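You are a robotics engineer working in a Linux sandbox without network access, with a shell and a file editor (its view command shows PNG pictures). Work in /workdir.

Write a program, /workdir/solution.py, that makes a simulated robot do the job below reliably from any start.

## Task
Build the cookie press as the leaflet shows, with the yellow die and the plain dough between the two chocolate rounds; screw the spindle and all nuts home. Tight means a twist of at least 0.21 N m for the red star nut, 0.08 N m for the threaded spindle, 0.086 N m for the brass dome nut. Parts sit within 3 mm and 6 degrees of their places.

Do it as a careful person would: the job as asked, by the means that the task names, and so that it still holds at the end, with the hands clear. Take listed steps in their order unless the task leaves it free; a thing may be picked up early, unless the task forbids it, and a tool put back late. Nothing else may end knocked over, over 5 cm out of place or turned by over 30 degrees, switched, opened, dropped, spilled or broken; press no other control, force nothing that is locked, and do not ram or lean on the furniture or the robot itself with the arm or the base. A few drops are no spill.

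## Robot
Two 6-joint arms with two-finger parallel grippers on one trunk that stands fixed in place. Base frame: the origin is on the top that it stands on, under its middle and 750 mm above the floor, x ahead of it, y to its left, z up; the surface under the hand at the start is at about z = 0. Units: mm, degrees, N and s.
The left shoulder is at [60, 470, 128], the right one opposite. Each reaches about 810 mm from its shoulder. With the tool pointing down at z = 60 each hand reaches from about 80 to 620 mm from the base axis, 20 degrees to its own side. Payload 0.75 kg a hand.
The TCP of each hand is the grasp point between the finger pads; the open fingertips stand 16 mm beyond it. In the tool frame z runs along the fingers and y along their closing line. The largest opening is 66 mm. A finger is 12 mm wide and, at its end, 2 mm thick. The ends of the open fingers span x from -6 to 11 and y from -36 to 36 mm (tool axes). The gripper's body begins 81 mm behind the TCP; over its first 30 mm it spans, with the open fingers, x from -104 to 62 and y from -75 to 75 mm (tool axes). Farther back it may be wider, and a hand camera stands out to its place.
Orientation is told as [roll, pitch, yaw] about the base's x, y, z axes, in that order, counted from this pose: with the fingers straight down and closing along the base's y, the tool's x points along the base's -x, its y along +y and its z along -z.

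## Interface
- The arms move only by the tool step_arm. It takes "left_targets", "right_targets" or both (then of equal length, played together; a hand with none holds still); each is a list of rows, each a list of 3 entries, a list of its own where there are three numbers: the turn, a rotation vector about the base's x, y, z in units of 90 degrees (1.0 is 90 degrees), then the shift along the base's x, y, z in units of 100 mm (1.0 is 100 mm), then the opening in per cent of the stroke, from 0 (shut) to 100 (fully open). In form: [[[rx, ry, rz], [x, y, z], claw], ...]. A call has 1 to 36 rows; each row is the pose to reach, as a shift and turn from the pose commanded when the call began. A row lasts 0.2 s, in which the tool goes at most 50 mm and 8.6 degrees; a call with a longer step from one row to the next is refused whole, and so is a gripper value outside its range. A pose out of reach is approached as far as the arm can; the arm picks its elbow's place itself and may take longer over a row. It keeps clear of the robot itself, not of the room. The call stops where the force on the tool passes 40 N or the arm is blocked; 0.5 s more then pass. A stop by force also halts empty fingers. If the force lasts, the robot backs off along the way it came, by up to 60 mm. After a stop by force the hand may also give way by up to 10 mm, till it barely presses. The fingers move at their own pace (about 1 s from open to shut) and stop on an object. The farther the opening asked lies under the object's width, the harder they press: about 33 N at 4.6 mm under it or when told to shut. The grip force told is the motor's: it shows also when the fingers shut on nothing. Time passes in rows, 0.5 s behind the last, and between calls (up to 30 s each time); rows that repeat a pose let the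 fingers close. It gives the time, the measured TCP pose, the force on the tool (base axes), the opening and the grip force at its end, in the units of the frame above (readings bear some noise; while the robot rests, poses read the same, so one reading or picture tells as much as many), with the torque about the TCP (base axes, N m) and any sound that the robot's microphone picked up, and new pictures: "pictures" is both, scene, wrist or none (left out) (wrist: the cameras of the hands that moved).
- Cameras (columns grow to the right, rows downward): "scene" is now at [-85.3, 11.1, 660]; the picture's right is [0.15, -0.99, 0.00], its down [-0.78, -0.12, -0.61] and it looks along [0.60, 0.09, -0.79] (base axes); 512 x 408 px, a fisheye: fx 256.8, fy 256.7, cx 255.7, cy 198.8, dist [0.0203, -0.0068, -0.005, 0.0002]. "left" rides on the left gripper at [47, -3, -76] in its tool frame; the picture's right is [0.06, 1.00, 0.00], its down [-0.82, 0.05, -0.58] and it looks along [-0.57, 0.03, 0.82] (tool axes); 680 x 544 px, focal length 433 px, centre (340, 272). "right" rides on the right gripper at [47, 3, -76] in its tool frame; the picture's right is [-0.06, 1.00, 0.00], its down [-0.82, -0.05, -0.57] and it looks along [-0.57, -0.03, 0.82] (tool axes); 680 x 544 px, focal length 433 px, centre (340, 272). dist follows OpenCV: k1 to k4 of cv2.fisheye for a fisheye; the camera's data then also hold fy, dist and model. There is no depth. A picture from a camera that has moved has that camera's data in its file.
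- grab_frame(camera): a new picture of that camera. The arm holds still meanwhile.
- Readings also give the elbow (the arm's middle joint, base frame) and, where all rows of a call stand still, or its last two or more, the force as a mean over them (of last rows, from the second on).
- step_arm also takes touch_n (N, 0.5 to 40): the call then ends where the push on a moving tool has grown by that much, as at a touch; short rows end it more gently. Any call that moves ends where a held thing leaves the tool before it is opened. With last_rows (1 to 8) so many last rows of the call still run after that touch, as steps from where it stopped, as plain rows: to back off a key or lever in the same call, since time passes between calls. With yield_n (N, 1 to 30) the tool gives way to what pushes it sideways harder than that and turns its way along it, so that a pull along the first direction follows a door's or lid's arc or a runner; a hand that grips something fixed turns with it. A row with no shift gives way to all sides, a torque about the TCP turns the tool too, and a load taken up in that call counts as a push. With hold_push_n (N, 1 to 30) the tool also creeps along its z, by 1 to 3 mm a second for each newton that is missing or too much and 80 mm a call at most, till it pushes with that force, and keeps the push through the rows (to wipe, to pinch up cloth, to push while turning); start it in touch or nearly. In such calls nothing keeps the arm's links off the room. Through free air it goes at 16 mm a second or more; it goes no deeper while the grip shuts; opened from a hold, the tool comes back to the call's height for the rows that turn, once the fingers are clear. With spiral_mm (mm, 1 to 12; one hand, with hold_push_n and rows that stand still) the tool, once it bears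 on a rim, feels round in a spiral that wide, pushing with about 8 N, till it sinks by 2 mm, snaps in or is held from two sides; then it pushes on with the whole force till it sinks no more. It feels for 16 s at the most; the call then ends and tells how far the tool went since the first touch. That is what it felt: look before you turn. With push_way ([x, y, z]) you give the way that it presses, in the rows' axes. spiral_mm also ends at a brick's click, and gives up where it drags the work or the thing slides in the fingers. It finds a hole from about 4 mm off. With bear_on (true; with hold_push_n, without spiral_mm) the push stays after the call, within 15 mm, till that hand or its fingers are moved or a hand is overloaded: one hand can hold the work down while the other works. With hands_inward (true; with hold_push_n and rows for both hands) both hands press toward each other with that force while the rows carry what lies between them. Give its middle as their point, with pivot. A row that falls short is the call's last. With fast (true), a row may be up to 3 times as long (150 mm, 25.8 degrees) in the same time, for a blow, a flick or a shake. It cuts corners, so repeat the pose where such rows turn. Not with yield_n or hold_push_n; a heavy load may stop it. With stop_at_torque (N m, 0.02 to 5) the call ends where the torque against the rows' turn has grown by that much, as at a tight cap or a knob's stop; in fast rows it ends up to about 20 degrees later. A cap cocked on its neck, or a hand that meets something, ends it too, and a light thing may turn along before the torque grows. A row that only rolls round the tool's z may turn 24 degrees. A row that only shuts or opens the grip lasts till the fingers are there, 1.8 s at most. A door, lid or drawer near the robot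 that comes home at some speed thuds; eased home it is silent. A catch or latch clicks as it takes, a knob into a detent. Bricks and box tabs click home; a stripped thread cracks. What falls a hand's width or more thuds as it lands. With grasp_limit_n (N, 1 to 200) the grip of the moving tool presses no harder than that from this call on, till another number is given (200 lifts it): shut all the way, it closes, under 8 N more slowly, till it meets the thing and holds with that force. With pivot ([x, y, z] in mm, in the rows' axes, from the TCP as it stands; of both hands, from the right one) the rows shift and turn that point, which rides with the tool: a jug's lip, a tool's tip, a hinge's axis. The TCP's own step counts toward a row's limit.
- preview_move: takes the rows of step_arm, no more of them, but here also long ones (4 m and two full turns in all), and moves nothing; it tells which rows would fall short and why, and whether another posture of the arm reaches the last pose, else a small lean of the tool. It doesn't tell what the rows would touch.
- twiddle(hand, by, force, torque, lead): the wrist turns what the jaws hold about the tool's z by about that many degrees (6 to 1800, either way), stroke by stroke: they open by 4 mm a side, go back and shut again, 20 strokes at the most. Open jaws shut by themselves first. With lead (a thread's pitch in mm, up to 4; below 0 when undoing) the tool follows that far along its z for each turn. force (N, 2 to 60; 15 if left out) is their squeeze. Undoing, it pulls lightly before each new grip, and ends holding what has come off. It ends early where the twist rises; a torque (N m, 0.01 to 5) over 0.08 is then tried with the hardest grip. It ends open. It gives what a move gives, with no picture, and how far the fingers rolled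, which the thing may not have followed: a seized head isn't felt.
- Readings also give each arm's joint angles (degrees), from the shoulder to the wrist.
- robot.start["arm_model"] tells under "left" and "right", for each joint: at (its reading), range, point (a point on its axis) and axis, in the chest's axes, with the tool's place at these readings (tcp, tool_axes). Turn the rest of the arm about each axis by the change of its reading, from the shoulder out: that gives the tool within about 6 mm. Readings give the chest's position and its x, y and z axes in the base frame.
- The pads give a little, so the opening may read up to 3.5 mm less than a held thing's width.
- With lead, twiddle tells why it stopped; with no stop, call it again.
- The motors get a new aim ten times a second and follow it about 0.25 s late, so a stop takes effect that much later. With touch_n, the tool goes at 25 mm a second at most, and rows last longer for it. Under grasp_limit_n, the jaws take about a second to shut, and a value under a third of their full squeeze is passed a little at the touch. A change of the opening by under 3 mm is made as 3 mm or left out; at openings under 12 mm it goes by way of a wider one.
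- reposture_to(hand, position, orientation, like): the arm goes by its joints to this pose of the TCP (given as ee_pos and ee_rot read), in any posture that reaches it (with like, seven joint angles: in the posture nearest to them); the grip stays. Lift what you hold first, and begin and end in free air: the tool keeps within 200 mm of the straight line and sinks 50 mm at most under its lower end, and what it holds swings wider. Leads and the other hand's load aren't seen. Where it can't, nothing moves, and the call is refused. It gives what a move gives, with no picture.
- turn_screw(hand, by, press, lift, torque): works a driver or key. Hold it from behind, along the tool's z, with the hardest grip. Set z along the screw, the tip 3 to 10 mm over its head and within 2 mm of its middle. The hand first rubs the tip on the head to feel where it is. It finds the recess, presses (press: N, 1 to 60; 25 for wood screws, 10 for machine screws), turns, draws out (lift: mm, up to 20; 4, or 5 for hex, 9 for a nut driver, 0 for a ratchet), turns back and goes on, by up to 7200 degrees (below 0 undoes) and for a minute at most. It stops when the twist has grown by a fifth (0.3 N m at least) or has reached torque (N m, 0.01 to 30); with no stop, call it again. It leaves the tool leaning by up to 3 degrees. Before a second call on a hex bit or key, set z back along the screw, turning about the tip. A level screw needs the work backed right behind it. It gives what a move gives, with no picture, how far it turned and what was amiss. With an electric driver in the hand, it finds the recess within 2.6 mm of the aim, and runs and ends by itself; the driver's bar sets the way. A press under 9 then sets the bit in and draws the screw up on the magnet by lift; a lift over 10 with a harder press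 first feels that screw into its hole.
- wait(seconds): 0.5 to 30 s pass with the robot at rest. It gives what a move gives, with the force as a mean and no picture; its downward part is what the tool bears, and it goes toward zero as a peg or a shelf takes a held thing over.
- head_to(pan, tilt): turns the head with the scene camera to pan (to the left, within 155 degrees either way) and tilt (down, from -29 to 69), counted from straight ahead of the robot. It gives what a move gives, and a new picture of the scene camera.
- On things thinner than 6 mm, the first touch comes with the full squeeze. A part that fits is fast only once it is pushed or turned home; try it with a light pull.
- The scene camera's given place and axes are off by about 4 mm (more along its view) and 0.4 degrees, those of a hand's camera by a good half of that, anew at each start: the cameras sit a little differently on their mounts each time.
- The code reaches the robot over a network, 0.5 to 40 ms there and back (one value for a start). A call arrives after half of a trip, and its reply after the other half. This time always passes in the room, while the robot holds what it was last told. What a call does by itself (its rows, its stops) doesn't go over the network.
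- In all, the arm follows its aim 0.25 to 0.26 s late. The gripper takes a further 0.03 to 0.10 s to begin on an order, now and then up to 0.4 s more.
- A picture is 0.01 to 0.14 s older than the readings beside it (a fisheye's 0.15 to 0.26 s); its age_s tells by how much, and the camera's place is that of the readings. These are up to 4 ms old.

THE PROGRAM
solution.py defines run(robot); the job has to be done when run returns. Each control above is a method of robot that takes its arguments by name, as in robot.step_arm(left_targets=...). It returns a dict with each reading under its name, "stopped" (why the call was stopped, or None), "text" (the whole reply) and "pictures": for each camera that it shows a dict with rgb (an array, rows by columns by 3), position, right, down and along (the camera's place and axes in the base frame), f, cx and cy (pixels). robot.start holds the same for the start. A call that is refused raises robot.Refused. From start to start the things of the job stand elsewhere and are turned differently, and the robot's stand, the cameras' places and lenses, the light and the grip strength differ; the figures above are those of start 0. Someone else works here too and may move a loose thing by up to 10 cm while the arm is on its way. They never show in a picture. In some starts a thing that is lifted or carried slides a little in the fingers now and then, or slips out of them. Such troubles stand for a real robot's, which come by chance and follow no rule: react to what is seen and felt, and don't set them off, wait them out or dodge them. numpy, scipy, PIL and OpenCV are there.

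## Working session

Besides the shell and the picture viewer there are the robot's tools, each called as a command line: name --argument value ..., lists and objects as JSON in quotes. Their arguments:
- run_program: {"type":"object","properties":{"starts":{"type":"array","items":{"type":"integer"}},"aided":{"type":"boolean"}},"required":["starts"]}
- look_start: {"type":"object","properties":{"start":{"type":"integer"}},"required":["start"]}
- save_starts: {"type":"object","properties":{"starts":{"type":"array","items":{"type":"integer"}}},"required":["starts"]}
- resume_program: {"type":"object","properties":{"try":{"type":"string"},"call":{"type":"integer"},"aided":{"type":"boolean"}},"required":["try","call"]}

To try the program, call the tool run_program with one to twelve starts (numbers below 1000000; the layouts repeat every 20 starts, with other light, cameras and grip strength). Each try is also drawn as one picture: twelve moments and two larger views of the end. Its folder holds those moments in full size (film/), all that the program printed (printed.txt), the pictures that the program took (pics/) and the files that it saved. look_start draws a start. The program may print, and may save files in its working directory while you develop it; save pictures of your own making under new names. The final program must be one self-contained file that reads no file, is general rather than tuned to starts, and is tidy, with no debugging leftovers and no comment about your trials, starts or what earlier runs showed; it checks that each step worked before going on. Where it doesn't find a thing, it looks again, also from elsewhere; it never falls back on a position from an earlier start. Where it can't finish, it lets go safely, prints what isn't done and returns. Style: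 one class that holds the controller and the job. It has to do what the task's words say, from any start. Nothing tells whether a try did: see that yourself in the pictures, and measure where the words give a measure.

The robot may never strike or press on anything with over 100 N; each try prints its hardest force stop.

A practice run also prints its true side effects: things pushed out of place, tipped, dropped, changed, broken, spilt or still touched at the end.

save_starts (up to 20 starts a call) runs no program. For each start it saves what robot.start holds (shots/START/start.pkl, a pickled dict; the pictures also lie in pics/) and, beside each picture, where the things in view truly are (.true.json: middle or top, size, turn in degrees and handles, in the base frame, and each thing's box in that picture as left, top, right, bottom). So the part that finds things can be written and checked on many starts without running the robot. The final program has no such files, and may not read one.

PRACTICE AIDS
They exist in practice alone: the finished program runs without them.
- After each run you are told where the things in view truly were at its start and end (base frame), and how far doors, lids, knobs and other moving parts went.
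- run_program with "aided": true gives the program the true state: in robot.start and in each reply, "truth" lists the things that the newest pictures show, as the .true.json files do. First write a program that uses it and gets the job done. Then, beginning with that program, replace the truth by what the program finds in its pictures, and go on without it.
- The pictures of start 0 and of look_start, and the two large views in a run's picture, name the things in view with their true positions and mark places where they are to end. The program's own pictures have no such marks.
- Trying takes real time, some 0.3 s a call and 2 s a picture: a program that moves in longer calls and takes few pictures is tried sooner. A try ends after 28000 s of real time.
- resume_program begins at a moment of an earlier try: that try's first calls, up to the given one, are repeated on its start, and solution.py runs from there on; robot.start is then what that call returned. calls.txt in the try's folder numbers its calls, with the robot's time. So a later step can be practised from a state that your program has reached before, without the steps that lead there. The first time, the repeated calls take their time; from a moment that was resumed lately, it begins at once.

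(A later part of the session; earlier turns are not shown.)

```bash
cd /workdir && cat src/00* src/10_geom.py src/15_body.py src/20_parts.py src/25_catalogue.py
```

```text
"""Builds the cookie press.

The arms are first calibrated on the leaflet with their hand cameras.  The base
is slid to where both arms reach it.  Then each part is found by its outline,
gripped, measured in the fingers, lined up with its seat by sight, set in by
feel, and looked at again.  Lengths are in mm and angles in degrees; a pose is
a 4 x 4 matrix in the base frame unless its name says otherwise.
"""
from itertools import combinations, product
from types import SimpleNamespace as Record

import cv2
import numpy as np
from scipy import sparse
from scipy.sparse.csgraph import connected_components

# ---------------------------------------------------------------- geometry

X, Y, Z = np.eye(3)
DOWN = np.diag([-1.0, 1.0, -1.0])


def norm(v):
    return np.linalg.norm(v, axis=-1)


def unit(v):
    return v / np.maximum(norm(v), 1e-9)[..., None]


def turn(vector):
    """The rotation matrix of a rotation vector."""
    return cv2.Rodrigues(np.radians(np.asarray(vector, float)))[0]


def turn_of(matrix):
    """The rotation vector of a rotation matrix or pose."""
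    return np.degrees(cv2.Rodrigues(np.ascontiguousarray(matrix[:3, :3]))[0].ravel())


def swing(a, b):
    """The least rotation that takes direction a to direction b."""
    return turn(unit(np.cross(a, b)) * angle(a, b))


def angle(a, b):
    return np.degrees(np.arccos(np.clip(unit(a) @ unit(b), -1, 1)))


def heading(v):
    return np.degrees(np.arctan2(v[1], v[0]))


def wrap(degrees, period=360):
    return (degrees + period / 2) % period - period / 2


def pose(position=(0, 0, 0), rotation=np.eye(3)):
    result = np.eye(4)
    result[:3, :3], result[:3, 3] = rotation, position
    return result


def tool_pose(position, roll=0, pitch=0, yaw=0):
    return pose(position, turn(Z * yaw) @ turn(Y * pitch) @ turn(X * roll) @ DOWN)


def inverse(at):
    return pose(-at[:3, :3].T @ at[:3, 3], at[:3, :3].T)


def carry(at, points):
    return np.asarray(points) @ at[:3, :3].T + at[:3, 3]


def moved(at, shift=(0, 0, 0), rotation=np.eye(3)):
    """A pose shifted, and turned about its own origin, in the outer axes."""
    return pose(at[:3, 3] + shift, rotation @ at[:3, :3])


def offset(at, origin):
    """The shift and rotation vector that move origin to at."""
    return np.r_[at[:3, 3] - origin[:3, 3], turn_of(at[:3, :3] @ origin[:3, :3].T)]


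def blend(a, b, share):
    step = offset(b, a) * share
    return moved(a, step[:3], turn(step[3:]))


# -------------------------------------------------------------- kinematics

HANDS = ("left", "right")
SIDE = {"left": 1, "right": -1}
SHOULDER = {hand: np.array([60.0, 470.0 * SIDE[hand], 128.0]) for hand in HANDS}
JOINT_AXES = np.array([Z, Y, Y, X, Y, X])
LINKS = np.array([[0, 0, 0], [59.55, 0, 300], [200, 0, 0], [100, 0, 0], [0, 0, 0], [199.7, 0, 0]])
FLANGE = np.array([[0.0, 0, 1], [0, 1, 0], [-1, 0, 0]])
JOINT_LOW = np.array([-150, -60, -56, -168, 14, -168])
JOINT_HIGH = np.array([150, 66, 70, 168, 122, 168])
FRICTION_PLAY = np.array([0.22, 0.45, 0.45, 0.08, 0.1, 0.12])


def chain(hand, joints):
    """The tool's pose, and a point on and the direction of each joint's axis."""
    point, rotation, points, axes = SHOULDER[hand], np.eye(3), [], []
    for axis, link, joint in zip(JOINT_AXES, LINKS, joints):
        points.append(point)
        axes.append(rotation @ axis)
        rotation = rotation @ turn(axis * joint)
        point = point + rotation @ link
    return pose(point, rotation @ FLANGE), np.array(points), np.array(axes)


def joints_for(hand, tool):
    """Elbow-up joint angles for a tool pose; a stretched arm if it is too far."""
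    wrist = tool[:3, 3] - tool[:3, 2] * LINKS[5, 0] - SHOULDER[hand]
    upper, fore = norm(LINKS[1]), LINKS[2, 0] + LINKS[3, 0]
    crook = np.arctan2(LINKS[1, 0], LINKS[1, 2])
    bend = np.arccos(np.clip((wrist @ wrist - upper ** 2 - fore ** 2) / (2 * upper * fore), -1, 1))
    lean = (np.arctan2(norm(wrist[:2]), wrist[2]) - crook
            - np.arctan2(fore * np.sin(bend), upper + fore * np.cos(bend)))
    arm = [heading(wrist), np.degrees(lean), np.degrees(bend + crook) - 90]
    rest = (turn(Z * arm[0]) @ turn(Y * (arm[1] + arm[2]))).T @ tool[:3, :3] @ FLANGE.T
    return np.r_[arm, np.degrees([np.arctan2(rest[1, 0], -rest[2, 0]), np.arccos(np.clip(rest[0, 0], -1, 1)),
                                  np.arctan2(rest[0, 1], rest[0, 2])])]


def joint_room(joints):
    """How far the nearest joint is from the end of its usable range."""
    return min((joints - JOINT_LOW).min(), (JOINT_HIGH - joints).min())


def weight_torques(hand, joints):
    """Rough torques (N m) that the arm's own weight puts on its joints."""
    tool, points, axes = chain(hand, joints)
    masses = ((0.8, 0.3 * points[1] + 0.7 * points[2], 2), (0.35, points[2:4].mean(0), 3),
              (0.4, points[3:5].mean(0), 4), (0.75, carry(tool, [-12, 0, -115]), 6))
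    torques = np.zeros(6)
    for mass, middle, count in masses:
        lever = middle - points[:count]
        torques[:count] += 0.00981 * mass * (axes[:count, 1] * lever[:, 0] - axes[:count, 0] * lever[:, 1])
    return torques


def joint_errors(arm, joints):
    """What the joints truly stand beyond their readings: offsets and sag."""
    return arm.errors[:6] + arm.errors[6:12] * weight_torques(arm.hand, joints)


def true_tool(arm, joints):
    return chain(arm.hand, joints + joint_errors(arm, joints))[0]


def readings_for(arm, tool):
    """The joint readings at which the tool truly has this pose."""
    joints = joints_for(arm.hand, tool)
    return joints - joint_errors(arm, joints - joint_errors(arm, joints))


def mount_error(arm):
    return pose(arm.errors[12:15], turn(arm.errors[15:]))


# --------------------------------------------------------------- clearance
# The hand and its load are convex bodies in the tool frame; all else is points.

FINGER = np.array([*product((-4, 8), (0, 2), [16]), *product((-29, 30), (4, 26), (-45, -56))], float)
FACES = unit(np.array([*(d for d in product((-1, 0, 1), repeat=3) if any(d)),
                       (61, 0, 22), (-61, 0, 25), (0, 61, 24), (0, -61, 24)], float))
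HAND_BOXES = (((-20, 20), (-62, 62), (-77, -55)), ((-19, 19), (-75, 75), (-100, -77)),
              ((-110, -38), (-22, 22), (-137, -98)), ((-40, 14), (-25, 25), (-135, -88)),
              ((14, 62), (-13, 13), (-104, -74)), ((-38, 38), (-20, 20), (-235, -135)),
              ((-24, 24), (-38, 38), (-235, -135)))
FOREARM_RADIUS = 38


def finger_corners(opening, sign):
    return (FINGER + Y * opening / 2) * [1, sign, 1]


def hand_body(opening, load=None):
    """The hand at this opening, with the points of what it holds."""
    bodies = [finger_corners(opening, 1), finger_corners(opening, -1)]
    bodies += [np.array(list(product(*box)), float) for box in HAND_BOXES] + ([] if load is None else [load])
    return Record(limits=np.array([(body @ FACES.T).max(0) for body in bodies], np.float32),
                  corners=np.vstack(bodies))


def hand_gap(body, tool, points, enough=25.0):
    """The least distance of the points from the hand, counted up to `enough`."""
    local = carry(inverse(tool), points)
    local = local[((local > body.corners.min(0) - enough) & (local < body.corners.max(0) + enough)).all(1)]
    heights = (FACES @ local.T).astype(np.float32)
    return (heights - body.limits[:, :, None]).max(1).min(initial=enough)


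def arm_gap(hand, body, joints, points, enough=25.0):
    """The least distance of hand and forearm from the points and the table."""
    tool, knots, _ = chain(hand, joints)
    run, local = knots[4] - knots[2], points[points[:, 2] > knots[4, 2] - FOREARM_RADIUS - enough] - knots[2]
    forearm = norm(local - np.outer(np.clip(local @ run / (run @ run), 0, 1), run)).min(initial=1e3)
    return min(hand_gap(body, tool, points, enough), forearm - FOREARM_RADIUS, carry(tool, body.corners)[:, 2].min())


def grid(xs, ys, zs):
    return np.array(list(product(xs, ys, zs)), float)


def robot_points():
    """The mast and the arms' pedestals."""
    mast = grid((-40, 0, 45), (-42, -21, 0, 21, 42), range(0, 61, 15))
    pole = grid((-10, 22), (-20, 0, 20), range(60, 520, 18))
    ring = grid(range(-105, 106, 21), range(-105, 106, 21), (10, 45, 80))
    ring = ring[np.abs(norm(ring[:, :2]) - 95) < 14]
    return np.vstack([mast, pole] + [ring + SHOULDER[hand] * [1, 1, 0] for hand in HANDS])


# ------------------------------------------------------------------- parts
# A part's origin is the middle of its underside, and its z is up as fitted.


def solid(outline, bottom, top, x=0.0, holes=(), rounding=(0.8, 0.8)):
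    """An upright cylinder (a radius) or convex prism (corners); holes are (x, y, radius)."""
    return Record(outline=outline, bottom=bottom, top=top, centre=np.array([x, 0.0]),
                  holes=holes, rounding=rounding, round=np.isscalar(outline))


def oblong(length, width):
    return np.array([[1, 1], [-1, 1], [-1, -1], [1, -1]]) * [length / 2, width / 2]


def circle(radius, count, phase=0.0):
    angles = np.radians(phase) + np.arange(count) * 2 * np.pi / count
    return radius * np.c_[np.cos(angles), np.sin(angles)]


def bore(radius):
    return [(0.0, 0.0, radius)]


def at_height(points, z):
    return np.c_[points, np.broadcast_to(z, len(points))]


def sides(corners):
    """The start, run and outward normal of each side of a polygon."""
    run = np.roll(corners, -1, 0) - corners
    return corners, run, unit(run[:, ::-1] * [1, -1])


def edge_table(solids, spacing):
    """Points along all edges: place, the two faces' normals and the edge's rounding."""
    rows = []

    def add(points, first, second, rounding):
        rows.append(np.c_[points, first + 0 * points, second + 0 * points, np.full(len(points), rounding)])

    for s in solids:
        rims = []
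        for x, y, radius, outward in ([(*s.centre, s.outline, 1)] if s.round else []) + [(*h, -1) for h in s.holes]:
            ring = circle(1, max(12, int(2 * np.pi * radius / spacing)))
            rims.append((ring * radius + [x, y], ring * outward))
        if not s.round:
            corners, runs, normals = sides(s.outline)
            heights = np.arange(s.bottom + s.rounding[0] + spacing / 2, s.top - s.rounding[1], spacing)
            for corner, run, normal, before in zip(corners, runs, normals, np.roll(normals, 1, 0)):
                shares = np.linspace(0, 1, int(norm(run) / spacing) + 2)[1:-1, None]
                rims.append((corner + shares * run, normal + 0 * shares))
                add(np.r_[corner, 0] + np.outer(heights, Z), np.r_[normal, 0], np.r_[before, 0], s.rounding[1])
        for points, normals in rims:
            add(at_height(points, s.bottom), at_height(normals, 0), -Z, s.rounding[0])
            add(at_height(points, s.top), at_height(normals, 0), Z, s.rounding[1])
    return np.vstack(rows)


def flank_table(solids, spacing):
    """Points along the axes of all cylinders, with their radii."""
    return np.array([[*s.centre, z, s.outline] for s in solids if s.round
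                     for z in np.arange(s.bottom + s.rounding[0] + spacing / 2, s.top - s.rounding[1], spacing)]
                    ).reshape(-1, 4)


def shape(solids, spacing=3.0, **traits):
    edges, flanks = edge_table(solids, spacing), flank_table(solids, spacing)
    skin = [edges[:, :3]] + [at_height(circle(r, max(6, int(r))) + [x, y], z) for x, y, z, r in flanks[::2]]
    skin = np.vstack(skin)
    return Record(solids=solids, edges=edges, flanks=flanks, skin=skin, height=skin[:, 2].max(),
                  radius=norm(skin[:, :2]).max(), **traits)


POST_X, POST_TOP, COLLAR_TOP = 64.0, 202.0, 52.0


def post(x):
    return [solid(9, 14, COLLAR_TOP, x, rounding=(0, 0.6)), solid(5, COLLAR_TOP, 176, x, rounding=(0, 1)),
            solid(3.9, 176, POST_TOP, x, rounding=(0, 1.5))]


def plate(width, thickness, holes=()):
    return solid(oblong(158, width), 0, thickness, rounding=(0.2, 0.2),
                 holes=[*holes, (POST_X, 0, 5.8), (-POST_X, 0, 5.8)])


# repeat: the turn about its z after which a part is the same again (0 if it is round).
FORMS = {
    "base": shape([solid(oblong(180, 115), 0, 14, rounding=(3, 3)), solid(33, 14, 16.5, holes=bore(30.6), rounding=(0, 0.8)),
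                   *post(POST_X), *post(-POST_X)], colour="teal", repeat=180),
    "dish": shape([solid(29, 0, 16, holes=bore(26.5), rounding=(2.5, 0.8)), solid(26.5, 0, 2.5, rounding=(0, 0))],
                  colour="steel", repeat=0),
    "cradle": shape([plate(58, 10, bore(23.5))], colour="teal", repeat=180),
    "cup": shape([solid(22, 0, 13, holes=bore(18.5)), solid(28, 8, 30, holes=bore(23.7), rounding=(1.5, 1.5))],
                 colour="brass", repeat=0),
    "yellow die": shape([solid(22.5, 0, 9, holes=[(x, y, 4.1) for x, y in circle(10.5, 6)])], 2.5,
                        colour="yellow", repeat=60),
    "red die": shape([solid(22.5, 0, 9)], colour="red", repeat=0),
    "blue die": shape([solid(22.5, 0, 9)], colour="blue", repeat=0),
    "barrel": shape([solid(22.5, 0, 80, holes=bore(20), rounding=(0.3, 0.3))], colour="clear", repeat=0),
    "chocolate dough": shape([solid(18, 0, 22, rounding=(2.6, 2.6))], colour="brown", repeat=0),
    "plain dough": shape([solid(18, 0, 22, rounding=(2.6, 2.6))], colour="cream", repeat=0),
    "piston": shape([solid(19, 0, 11, rounding=(1.5, 1.5)), solid(7, 11, 26, rounding=(0, 1.2))], 2.5,
                    colour="white", repeat=0),
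    "spacer": shape([solid(9, 0, 110, holes=bore(6), rounding=(1, 1))], 2.5, colour="steel", repeat=0),
    "bridge": shape([plate(32, 14), solid(13, 14, 20, holes=bore(6.8), rounding=(0, 1.2))], colour="teal", repeat=180),
    "star nut": shape([solid(circle(16.2, 6), 2.5, 17, holes=bore(4.6), rounding=(0.3, 0.3)),
                       solid(9, 0, 2.5, holes=bore(4.6), rounding=(0.3, 0))], 2, colour="red", repeat=60),
    "holder": shape([solid(14, 0, 26, holes=bore(7.3), rounding=(0, 1.5))], 2, colour="wood", repeat=0),
    "spindle": shape([solid(5.5, 0, 48, rounding=(2, 0)), solid(circle(14.6, 8, 22.5), 48, 63, rounding=(0.5, 0.5)),
                      solid(4, 63, 86, rounding=(0, 1))], 2, colour="steel", repeat=45),
    "hand grip": shape([solid(29, 0, 12, holes=bore(23.5), rounding=(2, 2)), solid(11, 0, 12, holes=bore(4.8))], 2.5,
                       colour="black", repeat=0),
    "dome nut": shape([solid(12, 0, 16), solid(10.7, 12, 22, rounding=(0, 8))], 2, colour="brass", repeat=0),
}

cat: 'src/00*': No such file or directory
```

```bash
cd /workdir && cat src/30_vision.py src/40_calib.py
```

```text
# ------------------------------------------------------------------ vision


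def project(view, points):
    local = (points - view.camera[:3, 3]) @ view.camera[:3, :3]
    return local[..., :2] / np.maximum(local[..., 2:], 1.0) * view.focal + view.centre


def rays(view, pixels):
    return at_height((pixels - view.centre) / view.focal, 1) @ view.camera[:3, :3].T


def sample(image, pixels):
    """Bilinear values at a two-dimensional array of pixels; zero outside."""
    return cv2.remap(image, pixels.astype(np.float32), None, cv2.INTER_LINEAR)


def hidden(solids, eye, points):
    """Which points are behind the solids, as seen from eye (all in the solids' frame)."""
    ray = eye - points
    length = norm(ray)
    ray = ray / length[:, None] + 1e-9
    flat = (ray[:, :2] ** 2).sum(1)

    def through(centre, radius):
        start = points[:, :2] - centre
        middle = -(start * ray[:, :2]).sum(1) / flat
        half = np.sqrt(np.maximum(middle ** 2 - ((start ** 2).sum(1) - radius ** 2) / flat, 0))
        return middle - half, middle + half

    result = np.zeros(len(points), bool)
    for s in solids:
        if s.round:
            enter, leave = through(s.centre, s.outline)
        else:
            corners, _, normals = sides(s.outline)
            rate = ray[:, :2] @ normals.T
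            cross = ((corners * normals).sum(1) - points[:, :2] @ normals.T) / rate
            enter, leave = np.where(rate < 0, cross, -1e9).max(1), np.where(rate > 0, cross, 1e9).min(1)
        low, high = (s.bottom - points[:, 2]) / ray[:, 2], (s.top - points[:, 2]) / ray[:, 2]
        enter = np.maximum(np.maximum(enter, np.minimum(low, high)), 1.0 + max(s.rounding))
        leave = np.minimum(np.minimum(leave, np.maximum(low, high)), length)
        inside = leave > enter
        for x, y, radius in s.holes:
            first, last = through([x, y], radius + 0.3)
            inside &= (first > enter) | (last < leave)
        result |= inside
    return result


def contour(form, eye):
    """Points, tangents and outward directions of the edges that face eye, and which are outline."""
    place, first, second, rounding = np.split(form.edges, [3, 6, 9], 1)
    sight = eye - place
    facing = ((first * sight).sum(1) > 0).astype(int) + ((second * sight).sum(1) > 0)
    place, first, second, rounding, sight, outline = (
        a[facing > 0] for a in (place, first, second, rounding, sight, facing == 1))
    tangent, between = unit(np.cross(first, second)), first + second
    outward = unit(np.cross(tangent, sight))
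    outward *= np.sign((outward * between).sum(1))[:, None]
    core = place - rounding * between / (1 + (first * second).sum(1))[:, None]
    points = core + rounding * np.where(outline[:, None], outward, unit(between))
    parts = [(points, tangent, outward, outline)]
    flanks = form.flanks[norm(eye[:2] - form.flanks[:, :2]) > form.flanks[:, 3] + 1]
    sight = eye[:2] - flanks[:, :2]
    for sign in (1, -1):
        bearing = np.arctan2(sight[:, 1], sight[:, 0]) + sign * np.arccos(flanks[:, 3] / norm(sight))
        outward = at_height(np.c_[np.cos(bearing), np.sin(bearing)], 0)
        parts.append((flanks[:, :3] + flanks[:, 3:] * outward, Z + 0 * outward, outward, np.ones(len(flanks), bool)))
    return [np.concatenate(column) for column in zip(*parts)]


def in_sight(view, points, others):
    """Which points lie in the picture, clear of the fingers and of other things."""
    seen = sample(view.free, project(view, points)[None])[0] > 0
    eye = view.camera[:3, 3]
    middle = points.mean(0)
    spread = norm(points - middle).max()
    for form, at in others:
        gap = norm(np.cross(carry(at, Z * form.height / 2) - eye, unit(middle - eye)))
        if form.colour != "clear" and gap < spread + np.hypot(form.radius, form.height / 2):
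            back = inverse(at)
            seen &= ~hidden(form.solids, carry(back, eye), carry(back, points))
    return seen


def visible_edges(view, form, at, others=()):
    eye = carry(inverse(at), view.camera[:3, 3])
    points, tangent, outward, outline = contour(form, eye)
    if form.colour != "clear":
        bare = ~hidden(form.solids, eye, points)
        points, tangent, outward, outline = points[bare], tangent[bare], outward[bare], outline[bare]
    seen = in_sight(view, carry(at, points), others)
    pixels, ahead, aside = (project(view, carry(at, p[seen])) for p in (points, points + tangent, points + outward))
    normal = unit(ahead - pixels)[:, ::-1] * [1, -1]
    normal *= np.where(((aside - pixels) * normal).sum(1) < 0, -1, 1)[:, None]
    return Record(points=carry(at, points[seen]), pixels=pixels, normal=normal, outline=outline[seen],
                  weight=norm(ahead - pixels) / np.maximum(norm(aside - pixels), 1e-6), share=seen.mean())


def edge_profiles(view, edges, reach, clear):
    """Edge strength (0 to 1) across each edge point, at half-pixel steps within reach."""
    steps = np.arange(-reach - 3, reach + 3.1, 0.5)
    across = edges.pixels[:, None] + edges.normal[:, None] * steps[:, None]
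    along = edges.normal[:, None, ::-1] * [1, -1]
    values = np.mean([sample(view.lab, across + along * k) for k in ((-4, -2, 0, 2, 4) if clear else (-1.5, 0, 1.5))], 0)
    sharp = values[:, 8:-4] - values[:, 4:-8] - 0.2 * (values[:, 12:] - values[:, :-12])
    strength = norm(sharp)
    return steps[6:-6], strength / (strength + (2.0 if clear else 5.0))


def fit(views, form, at, prior, slack, others=(), reaches=(7, 4, 3, 2, 2)):
    """The pose near `at` whose edges lie on those in the pictures.

    slack tells how far the pose may stray from prior: a standard deviation for
    each part of offset(), or their covariance.
    """
    stiffness = np.linalg.inv(slack if np.ndim(slack) == 2 else np.diag(np.square(slack)))
    for reach in reaches:
        matrix, pull = stiffness.copy(), -stiffness @ offset(at, prior)
        for view in views:
            edges = visible_edges(view, form, at, others)
            if len(edges.points) < 6:
                continue
            steps, strength = edge_profiles(view, edges, reach + 1, form.colour == "clear")
            before, here, after = strength[:, :-2], strength[:, 1:-1], strength[:, 2:]
            merit = here ** 2 * ((here >= before) & (here >= after)) * np.exp(-(steps[1:-1] / reach) ** 2)
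            pick = np.arange(len(merit)), merit.argmax(1)
            curve = np.minimum((before + after - 2 * here)[pick], -1e-6)
            miss = steps[1:-1][pick[1]] + 0.25 * (before - after)[pick] / curve
            local = carry(inverse(view.camera), edges.points)
            rate = np.c_[edges.normal, -(edges.normal * local[:, :2]).sum(1) / local[:, 2]]
            rate = rate * view.focal / local[:, 2:] @ view.camera[:3, :3].T
            rate = np.c_[rate, np.radians(np.cross(edges.points - at[:3, 3], rate))]
            weight = merit[pick] * edges.weight * np.where(edges.outline, 1.0, 0.4) / (0.8 * reach) ** 2
            matrix += rate.T @ (rate * weight[:, None])
            pull += rate.T @ (miss * weight)
        step = np.linalg.solve(matrix, pull)
        at = moved(at, step[:3], turn(step[3:]))
    return at



def develop(view):
    """Gives a view its true camera pose, its colours and the mask of what the fingers leave free."""
    arm = view.arm
    view.tool = true_tool(arm, view.joints)
    view.camera = view.tool @ mount_error(arm) @ view.mount
    view.lab = cv2.cvtColor(view.rgb.astype(np.float32) / 255, cv2.COLOR_RGB2Lab)
    free = np.ones(view.rgb.shape[:2], np.uint8)
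    for sign in (1, -1):
        corners = project(view, carry(view.tool, finger_corners(view.width, sign)))
        cv2.fillConvexPoly(free, cv2.convexHull(corners.astype(np.int32)), 0)
    view.free = cv2.erode(free, np.ones((13, 13)), borderValue=0)


# ------------------------------------------------------------- calibration

ERROR_SPREAD = np.array([1.5, 1, 1, 3, 3, 3, 0.01, 0.05, 0.15, 0.5, 0.5, 0.3, 0.15, 0.15, 0.2, 0.2, 0.2, 0.2])
FINGERTIP_EDGES = np.array([[(8.6, 33, 16), (-1.2, 33, 16)], [(-1.2, 33, 16), (-4.7, 33, -4)],
                            [(8.6, 35, 16), (12.9, 43, -4)]])


def mount_shift(views):
    """How far a hand's camera sits from its given place, told by the open fingertips."""
    rows = []
    for start, end in np.vstack([FINGERTIP_EDGES, FINGERTIP_EDGES * [1, -1, 1]]):
        across = unit(np.cross(end - start, views[0].mount[:3, 3] - start))
        facing = unit(np.cross(across, end - start))
        rows += [np.r_[point, facing, unit(across - facing), 0] for point in np.linspace(start, end, 12)[2:-2]]
    tips = Record(solids=[], edges=np.array(rows), flanks=np.zeros((0, 4)), colour="black")
    blur = Record(camera=np.mean([v.mount for v in views], 0), lab=np.mean([v.lab for v in views], 0),
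                  focal=views[0].focal, centre=views[0].centre, free=np.ones_like(views[0].free))
    return -fit([blur], tips, pose(), pose(), [9, 9, 9, 0.01, 0.01, 0.01], reaches=(30, 16, 8, 4, 2, 2))[:3, 3]


def matched_pairs(first, second):
    """Indices of the features of two views that show the same spot."""
    if min(len(first.spots), len(second.spots)) < 10:
        return np.zeros((0, 2), int)
    likeness = first.marks @ second.marks.T
    best = np.partition(likeness, -2, axis=1)[:, -2:]
    pairs = np.c_[np.arange(len(best)), likeness.argmax(1)][1 - best[:, 1] < 0.6 * (1 - best[:, 0])]
    pixels = first.spots[pairs[:, 0]], second.spots[pairs[:, 1]]
    along = first.camera[:3, 3] + unit(rays(first, pixels[0])) * np.geomspace(100, 800, 30)[:, None, None]
    likely = (unit(along - second.camera[:3, 3]) * unit(rays(second, pixels[1]))).sum(2).max(0) > np.cos(0.14)
    if likely.sum() < 12:
        return pairs[:0]
    flat = [(p[likely] - view.centre) / view.focal for p, view in zip(pixels, (first, second))]
    agree = cv2.findEssentialMat(*flat, np.eye(3), cv2.RANSAC, 0.999, 1 / first.focal)[1]
    return pairs[:0] if agree is None or agree.sum() < 12 else pairs[likely][agree.ravel() > 0]


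def feature_tracks(views):
    """View, spot number and pixel of each sighting of a spot that shows in three views."""
    sift = cv2.SIFT_create(1500, contrastThreshold=0.02)
    for view in views:
        keys, marks = sift.detectAndCompute(cv2.cvtColor(view.rgb, cv2.COLOR_RGB2GRAY), view.free)
        view.spots = np.reshape([key.pt for key in keys], (-1, 2)) - 0.25
        view.marks = unit(np.sqrt(marks)) if keys else None
    starts = np.cumsum([0] + [len(view.spots) for view in views])
    links = np.vstack([matched_pairs(views[a], views[b]) + starts[[a, b]]
                       for a, b in combinations(range(len(views)), 2)])
    graph = sparse.coo_matrix((np.ones(len(links)), tuple(links.T)), shape=(starts[-1],) * 2)
    spot = connected_components(graph, directed=False)[1]
    owner = np.repeat(np.arange(len(views)), np.diff(starts))
    _, twin, twins = np.unique(spot * len(views) + owner, return_inverse=True, return_counts=True)
    keep = twins[twin] == 1
    keep &= np.bincount(spot, keep)[spot] >= 3
    return owner[keep], np.unique(spot[keep], return_inverse=True)[1], np.vstack([v.spots for v in views])[keep]


def block_matrix(blocks, columns, width):
    """A sparse matrix of stacked blocks, each with its own columns."""
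    count, height, _ = blocks.shape
    rows, columns = np.broadcast_arrays(np.arange(count * height).reshape(count, height, 1), columns[:, None])
    return sparse.csr_matrix((blocks.ravel(), (rows.ravel(), columns.ravel())), shape=(count * height, width))


def calibrate(arms, views):
    """Bundle adjustment: sets the arms' errors, and gives the spots that fit well."""
    owner, spot, pixels = feature_tracks(views)
    if len(spot) < 300:
        raise Setback("too little to see for calibrating the arms")
    places = np.zeros((spot.max() + 1, 3))
    for index, view in enumerate(views):
        mine = owner == index
        places[spot[mine]] += view.camera[:3, 3] + 400 * unit(rays(view, pixels[mine]))
    places /= np.bincount(spot)[:, None]
    spread = np.r_[np.tile(ERROR_SPREAD, 2), np.full(6 * len(views), 0.06)]
    for arm in arms:
        arm.errors[12:15] = mount_shift([view for view in views if view.arm is arm])
    expected = np.r_[arms[0].errors, arms[1].errors, np.zeros(6 * len(views))]
    unknown = expected.copy()
    triples = np.arange(places.size).reshape(-1, 3)
    for tolerance in np.maximum(100 * 0.7 ** np.arange(24), 0.5):
        miss, by_place = np.zeros((len(spot), 2)), np.zeros((len(spot), 2, 3))
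        by_error, columns = np.zeros((len(spot), 2, 24)), np.zeros((len(spot), 24), int)
        for index, view in enumerate(views):
            mine, arm = owner == index, view.arm
            slots = np.r_[18 * HANDS.index(arm.hand) + np.arange(18), 36 + 6 * index + np.arange(6)]
            tool, knots, axes = chain(arm.hand, view.joints + joint_errors(arm, view.joints) + unknown[slots[18:]])
            view.camera = tool @ mount_error(arm) @ view.mount
            points = places[spot[mine]]
            local = carry(inverse(view.camera), points)
            depth = np.maximum(local[:, 2, None, None], 50)
            rate = np.dstack([np.eye(2) + 0 * depth, -local[:, :2, None] / depth]) * view.focal / depth
            rate = rate @ view.camera[:3, :3].T
            by_joint = -rate @ np.radians(np.cross(axes, points[:, None] - knots)).transpose(0, 2, 1)
            by_turn = -rate @ np.radians(np.cross(tool[:3, :3].T, points[:, None] - tool[:3, 3])).transpose(0, 2, 1)
            by_error[mine] = np.dstack([by_joint, by_joint * weight_torques(arm.hand, view.joints),
                                        -rate @ tool[:3, :3], by_turn, by_joint])
            miss[mine], by_place[mine], columns[mine] = pixels[mine] - project(view, points), rate, slots
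        weight = 1 / np.hypot(tolerance, norm(miss))[:, None]
        outer = block_matrix(by_error * weight[:, None], columns, len(unknown))
        inner = block_matrix(by_place * weight[:, None], triples[spot], places.size)
        firmness = np.tile(np.eye(3) * 1e-5, (len(places), 1, 1))
        np.add.at(firmness, spot, by_place.transpose(0, 2, 1) @ by_place * weight[:, None] ** 2)
        give = block_matrix(np.linalg.inv(firmness), triples, places.size)
        link, pull = outer.T @ inner, (miss * weight).ravel()
        matrix = (outer.T @ outer - link @ give @ link.T).toarray() + np.diag(spread ** -2)
        step = np.linalg.solve(matrix, outer.T @ pull - link @ (give @ (inner.T @ pull)) - (unknown - expected) / spread ** 2)
        places += np.clip(give @ (inner.T @ pull - link.T @ step), -80, 80).reshape(-1, 3)
        unknown += step
        for arm, errors in zip(arms, unknown[:36].reshape(2, 18)):
            arm.errors = errors.copy()
    dbg("calibrated", len(places), np.median(norm(miss)), np.bincount(owner, norm(miss) < 1), '\n', arms[0].errors, '\n', arms[1].errors, '\n', np.sqrt(np.diag(np.linalg.inv(matrix)))[:36].reshape(2, 18))
    return places[np.bincount(spot, norm(miss) < 0.8) >= 3]
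```

```bash
cd /workdir && cat src/50_arms.py src/60_look.py dv.py dev_log.py build.py exp/mkcal.py
```

```text
# -------------------------------------------------------------- controller

# Tool poses of the left arm (place; roll, pitch, yaw), mirrored for the right one.
CALIBRATION_POSES = (
    ((360, 160, 270), 0, -10, -40), ((420, 140, 310), -30, -10, -30), ((390, 140, 360), -20, -10, 40),
    ((400, 300, 380), -30, 20, 30), ((240, 410, 380), -30, -10, 40), ((300, 340, 340), -20, -50, 10),
    ((190, 190, 320), 30, -50, -30), ((150, 180, 285), -40, -10, -10), ((150, 260, 290), -40, 0, 60),
    ((280, 420, 200), -40, -10, 30))
SURVEY_POSES = (
    ((290, 520, 220), 0, 15, 0), ((410, 500, 220), 0, 15, 0), ((400, 320, 250), 0, 15, 0),
    ((260, 330, 250), 0, 15, 0), ((240, 140, 260), -10, 15, 0), ((350, 140, 260), -15, 15, 0))
PARKING_POSE = ((250, 400, 270), 0, 0, 0)
OPEN = 66.0


class Setback(Exception):
    """A step did not work this time."""


def sided(arm, place, roll, pitch, yaw):
    side = SIDE[arm.hand]
    return tool_pose(np.multiply(place, [1, side, 1]), roll * side, pitch, yaw * side)


def paced(hand, path, speed):
    """Rows along a dense joint path that speed up and slow down gently; speed is in mm a row."""
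    tools = [chain(hand, joints)[0] for joints in path]
    steps = np.array([offset(b, a) for a, b in zip(tools, tools[1:])])
    costs = np.max([norm(steps[:, :3]), norm(steps[:, 3:]) * 5.8, np.abs(np.diff(path, axis=0)).max(1) * 3.5], 0)
    costs = np.r_[0, np.cumsum(costs + 1e-9)]
    for count in range(1, 1000):
        ramp = np.arange(1, count + 1)
        profile = np.minimum(np.minimum(ramp, ramp[::-1]) * 14.0 - 6.0, speed)
        if profile.sum() >= costs[-1]:
            break
    marks = np.cumsum(profile) / profile.sum() * costs[-1]
    return list(np.transpose([np.interp(marks, costs, column) for column in np.transpose(path)]))


class CookiePress:
    """The controller and the job."""

    def __init__(self, robot):
        self.robot = robot
        self.dice = np.random.default_rng(0)
        self.arms = [Record(hand=hand, errors=np.zeros(18), lead=np.zeros(6), play=FRICTION_PLAY.copy(),
                            opening=OPEN, load=None) for hand in HANDS]
        self.left, self.right = self.arms
        self.note(robot.start)

    # ---- moving

    def note(self, reply):
        """Takes the arms' state from a reply."""
        for arm in self.arms:
            arm.reading = tool_pose(reply[arm.hand + "_ee_pos"], *reply[arm.hand + "_ee_rot"])
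            arm.joints = joints_for(arm.hand, arm.reading)
            arm.tool = true_tool(arm, arm.joints)
            arm.width = reply[arm.hand + "_gripper_width"]
        self.reply = reply

    def play(self, *moves, **options):
        """Plays joint rows, given as (arm, rows), leading each joint by its friction."""
        for first in range(0, max(len(rows) for _, rows in moves), 36):
            count = min(36, max(len(rows) for _, rows in moves) - first)
            targets, aims = {}, []
            for arm, rows in moves:
                origin = chain(arm.hand, arm.joints + arm.lead)[0]
                before, lead, targets[arm.hand + "_targets"] = arm.joints, arm.lead, []
                for index in range(first, first + count):
                    joints = rows[min(index, len(rows) - 1)]
                    lead = np.clip(lead + 12 * (joints - before), -arm.play, arm.play)
                    step = offset(chain(arm.hand, joints + lead)[0], origin)
                    targets[arm.hand + "_targets"].append(
                        [(step[3:] / 90).tolist(), (step[:3] / 100).tolist(), 100 * arm.opening / OPEN])
                    before = joints
                aims.append(before + lead)
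            self.note(self.robot.step_arm(**targets, **options))
            for (arm, _), aim in zip(moves, aims):
                arm.lead = np.clip(aim - arm.joints, -arm.play, arm.play) * (self.reply["stopped"] is None)
            if self.reply["stopped"]:
                raise Setback(self.reply["stopped"])

    def sweep(self, arm, stations, speed=42.0):
        """Rows that take the arm's joints through these stations."""
        stations = [arm.joints] + list(stations)
        return [row for a, b in zip(stations, stations[1:]) for row in paced(arm.hand, np.linspace(a, b, 25), speed)]

    def glide(self, arm, tool, speed=20.0, **options):
        """Moves the tool along a straight line."""
        path = [arm.joints] + [readings_for(arm, blend(arm.tool, tool, s)) for s in np.linspace(0.1, 1, 10)]
        if min(joint_room(joints) for joints in path[1:]) < -8:
            raise Setback("out of reach")
        self.play((arm, paced(arm.hand, path, speed)), **options)

    def nudge(self, arm, tool, tip):
        """One small step that brings a point of the tool, above all, onto its aim.

        The big joints stick and jump, so the wrist stands in for small moves of theirs.
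        """
        at, points, axes = chain(arm.hand, arm.joints + joint_errors(arm, arm.joints))
        weights = np.array([1, 1, 0.3, 0.9, 0.9, 1.5])
        miss = offset(tool @ pose(tip), at @ pose(tip)) * weights
        rates = np.c_[np.radians(np.cross(axes, carry(at, tip) - points)), axes].T * weights[:, None]
        free = np.ones(6, bool)
        for _ in range(3):
            step = np.zeros(6)
            used = rates[:, free]
            step[free] = np.linalg.solve(used.T @ used + 0.01 * np.eye(free.sum()), used.T @ miss)
            free[:3] &= (np.abs(step) > np.where(step * arm.lead > 0, 0.08, 0.25))[:3]
        self.play((arm, [arm.joints + step]))

    def settle(self, arm, tool, tip=(0, 0, 0), within=0.4, tries=8):
        """Corrects the tool until a point of it is this near to its aim sideways."""
        for _ in range(tries):
            miss = offset(tool @ pose(tip), arm.tool @ pose(tip))
            if norm(miss[:2]) < within and abs(miss[2]) < 1 + 2 * within and norm(miss[3:]) < 0.4 + within:
                return
            self.nudge(arm, tool, tip)

    def move_both(self, station):
        self.play(*[(arm, self.sweep(arm, [joints_for(arm.hand, sided(arm, *station))])) for arm in self.arms])

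    # ---- looking

    def look(self, *arms):
        """A view from each of these hands, taken at rest."""
        self.play(*[(arm, [arm.joints]) for arm in arms], pictures="wrist")
        return [self.view_from(arm) for arm in arms]

    def view_from(self, arm):
        picture = self.reply["pictures"][arm.hand]
        camera = pose(picture["position"], turn(turn_of(np.transpose([picture[k] for k in ("right", "down", "along")]))))
        view = Record(arm=arm, joints=arm.joints, mount=inverse(arm.reading) @ camera, rgb=picture["rgb"],
                      focal=picture["f"], centre=np.array([picture["cx"], picture["cy"]]) - 0.5, width=arm.width)
        develop(view)
        return view

import sys,glob,pickle,os,time
sys.path.insert(0,'/workdir')
from mont import mont
from plot import plot
for _f in sorted(glob.glob('/workdir/src/*.py'))[:0]: pass
exec(compile(''.join(open(f).read() for f in sorted(glob.glob('/workdir/src/*.py'))),'/workdir/solution.py','exec'))
np.set_printoptions(suppress=True,precision=2,linewidth=200)
dbg=print
def load(run):
    return pickle.load(open(glob.glob(f'/workdir/runs/{run}/log.pkl')[0],'rb'))
def full(r):
    r=dict(r)
    if r.get('pictures'): r['pictures']={k:dict(v,rgb=cv2.imdecode(np.frombuffer(v['rgb'],'u1'),1)) for k,v in r['pictures'].items()}
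    return r
def cal(n):
    V,P,T=pickle.load(open(f'/tmp/cal{n}.pkl','rb'))
    for v in V: develop(v)
    return V,P,T
NS=(1,2,4,5,7,8,9,14,15,16)
def crop(v,c,mm,S=300,items=(),others=()):
    c=np.asarray(c,float);p=project(v,c);k=S/(mm*v.focal/carry(inverse(v.camera),c)[2])
    im=cv2.warpAffine(np.ascontiguousarray(v.rgb[...,::-1]),np.c_[-k*np.eye(2),S/2+k*p],(S,S),flags=cv2.INTER_CUBIC)
    for form,at in items:
        e=visible_edges(v,form,at,[o for o in list(items)+list(others) if o[1] is not at])
        for q,o in zip(S/2-(e.pixels-p)*k,e.outline): cv2.circle(im,(q*16).astype(int),12,(255,0,255) if o else (0,0,255),-1,cv2.LINE_AA,4)
    return im
def nearest(V,c,r=15):
    c=np.asarray(c,float);pts=c+grid((-r,r),(-r,r),(0,))
    return sorted([v for v in V if in_sight(v,pts,()).all()],key=lambda v:norm(v.camera[:3,3]-c))
SPIN={1:(382,225,23,115),2:(446,281,23,32),4:(357,328,22,90),7:(430,330,53,-90),16:(456,509,12,89),0:(398,506,12,0)}
DOME={1:(452,-341,21),2:(442,-211,21),5:(407,-163,21),16:(471,-241,21)}
KEY={'base':'base','dish':'dish','cradle':'cradle','cup':'cup','yellow fl':'yellow die','barrel':'barrel','choc':'chocolate dough','plain':'plain dough','piston':'piston','spacer':'spacer','bridge':'bridge','star nut':'star nut','hand grip':'hand grip'}
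def truth_items(T):
    return [(k,pose(t['centre'][:2]+t['foot_top_z'][:1],turn(Z*t['yaw'])),t.get('tilt',0)) for t in T for s,k in KEY.items() if s in t['name']]
def overlay(v,items):
    im=np.ascontiguousarray(v.rgb[...,::-1])
    for form,at in items:
        e=visible_edges(v,form,at,[o for o in items if o[1] is not at])
        for q,o in zip(e.pixels,e.outline): cv2.circle(im,(q*16).astype(int),12,(255,0,255) if o else (0,0,255),-1,cv2.LINE_AA,4)
    return im


# ---- development only
import pickle, time, traceback, builtins
class Logged:
    def __init__(s, robot):
        s.robot=robot; s.start=robot.start; s.Refused=robot.Refused; s.log=[('start',{},s.slim(robot.start))]; s.f=open('log.txt','w')
    def slim(s,r):
        r=dict(r)
        if r.get('pictures'):
            r['pictures']={k:dict(v,rgb=cv2.imencode('.png',v['rgb'])[1].tobytes()) for k,v in r['pictures'].items()}
        return r
    def __getattr__(s,n):
        def f(**k):
            try: r=getattr(s.robot,n)(**k)
            except s.Refused as e:
                s.log.append((n,k,'Refused: '+str(e))); raise
            s.log.append((n,k,s.slim(r))); s.t=r.get('time_s',s.t)
            return r
        return f
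    t=0
def dbg(*a):
    builtins.print('[%d %.0fs]'%(len(ROBOT.log)-1,ROBOT.t),*a,file=ROBOT.f,flush=True)
def run(robot):
    global ROBOT
    np.set_printoptions(suppress=True,precision=2,linewidth=200)
    ROBOT=Logged(robot)
    try: main(ROBOT)
    except Exception: dbg(traceback.format_exc()); builtins.print(traceback.format_exc()[-600:])
    finally: pickle.dump(ROBOT.log,open('log.pkl','wb'))
import sys,glob
s=''.join(open(f).read() for f in sorted(glob.glob('/workdir/src/*.py')))
if len(sys.argv)>1: s+=open('/workdir/dev_log.py').read()+''.join(open(f).read() for f in sys.argv[1:])
else: s=''.join(l for l in s.splitlines(True) if not l.strip().startswith('dbg('))
open('/workdir/solution.py','w').write(s)
compile(s,'solution.py','exec')
from dv import *
def one(n):
    log=load(f'006_start{n}');s=CookiePress(Record(start=log[0][2]));V=[]
    for nm,a,r in log[1:]:
        if nm=='step_arm' and r.get('pictures'):
            s.note(full(r));V+=[s.view_from(a) for a in s.arms]
    t=time.time();P=calibrate(s.arms,V[:20]);print(n,time.time()-t,len(P))
    truth={}
    for nm,a,r in log:
        for t in r.get('truth') or []: truth[t['name'],tuple(t['centre'])]=t
    for v in V: v.lab=v.free=v.marks=None
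    pickle.dump((V,P,list(truth.values())),open(f'/tmp/cal{n}.pkl','wb'))
from multiprocessing import Pool
Pool(2).map(one,(1,2,4,5,7,8,9,14,15,16))
```

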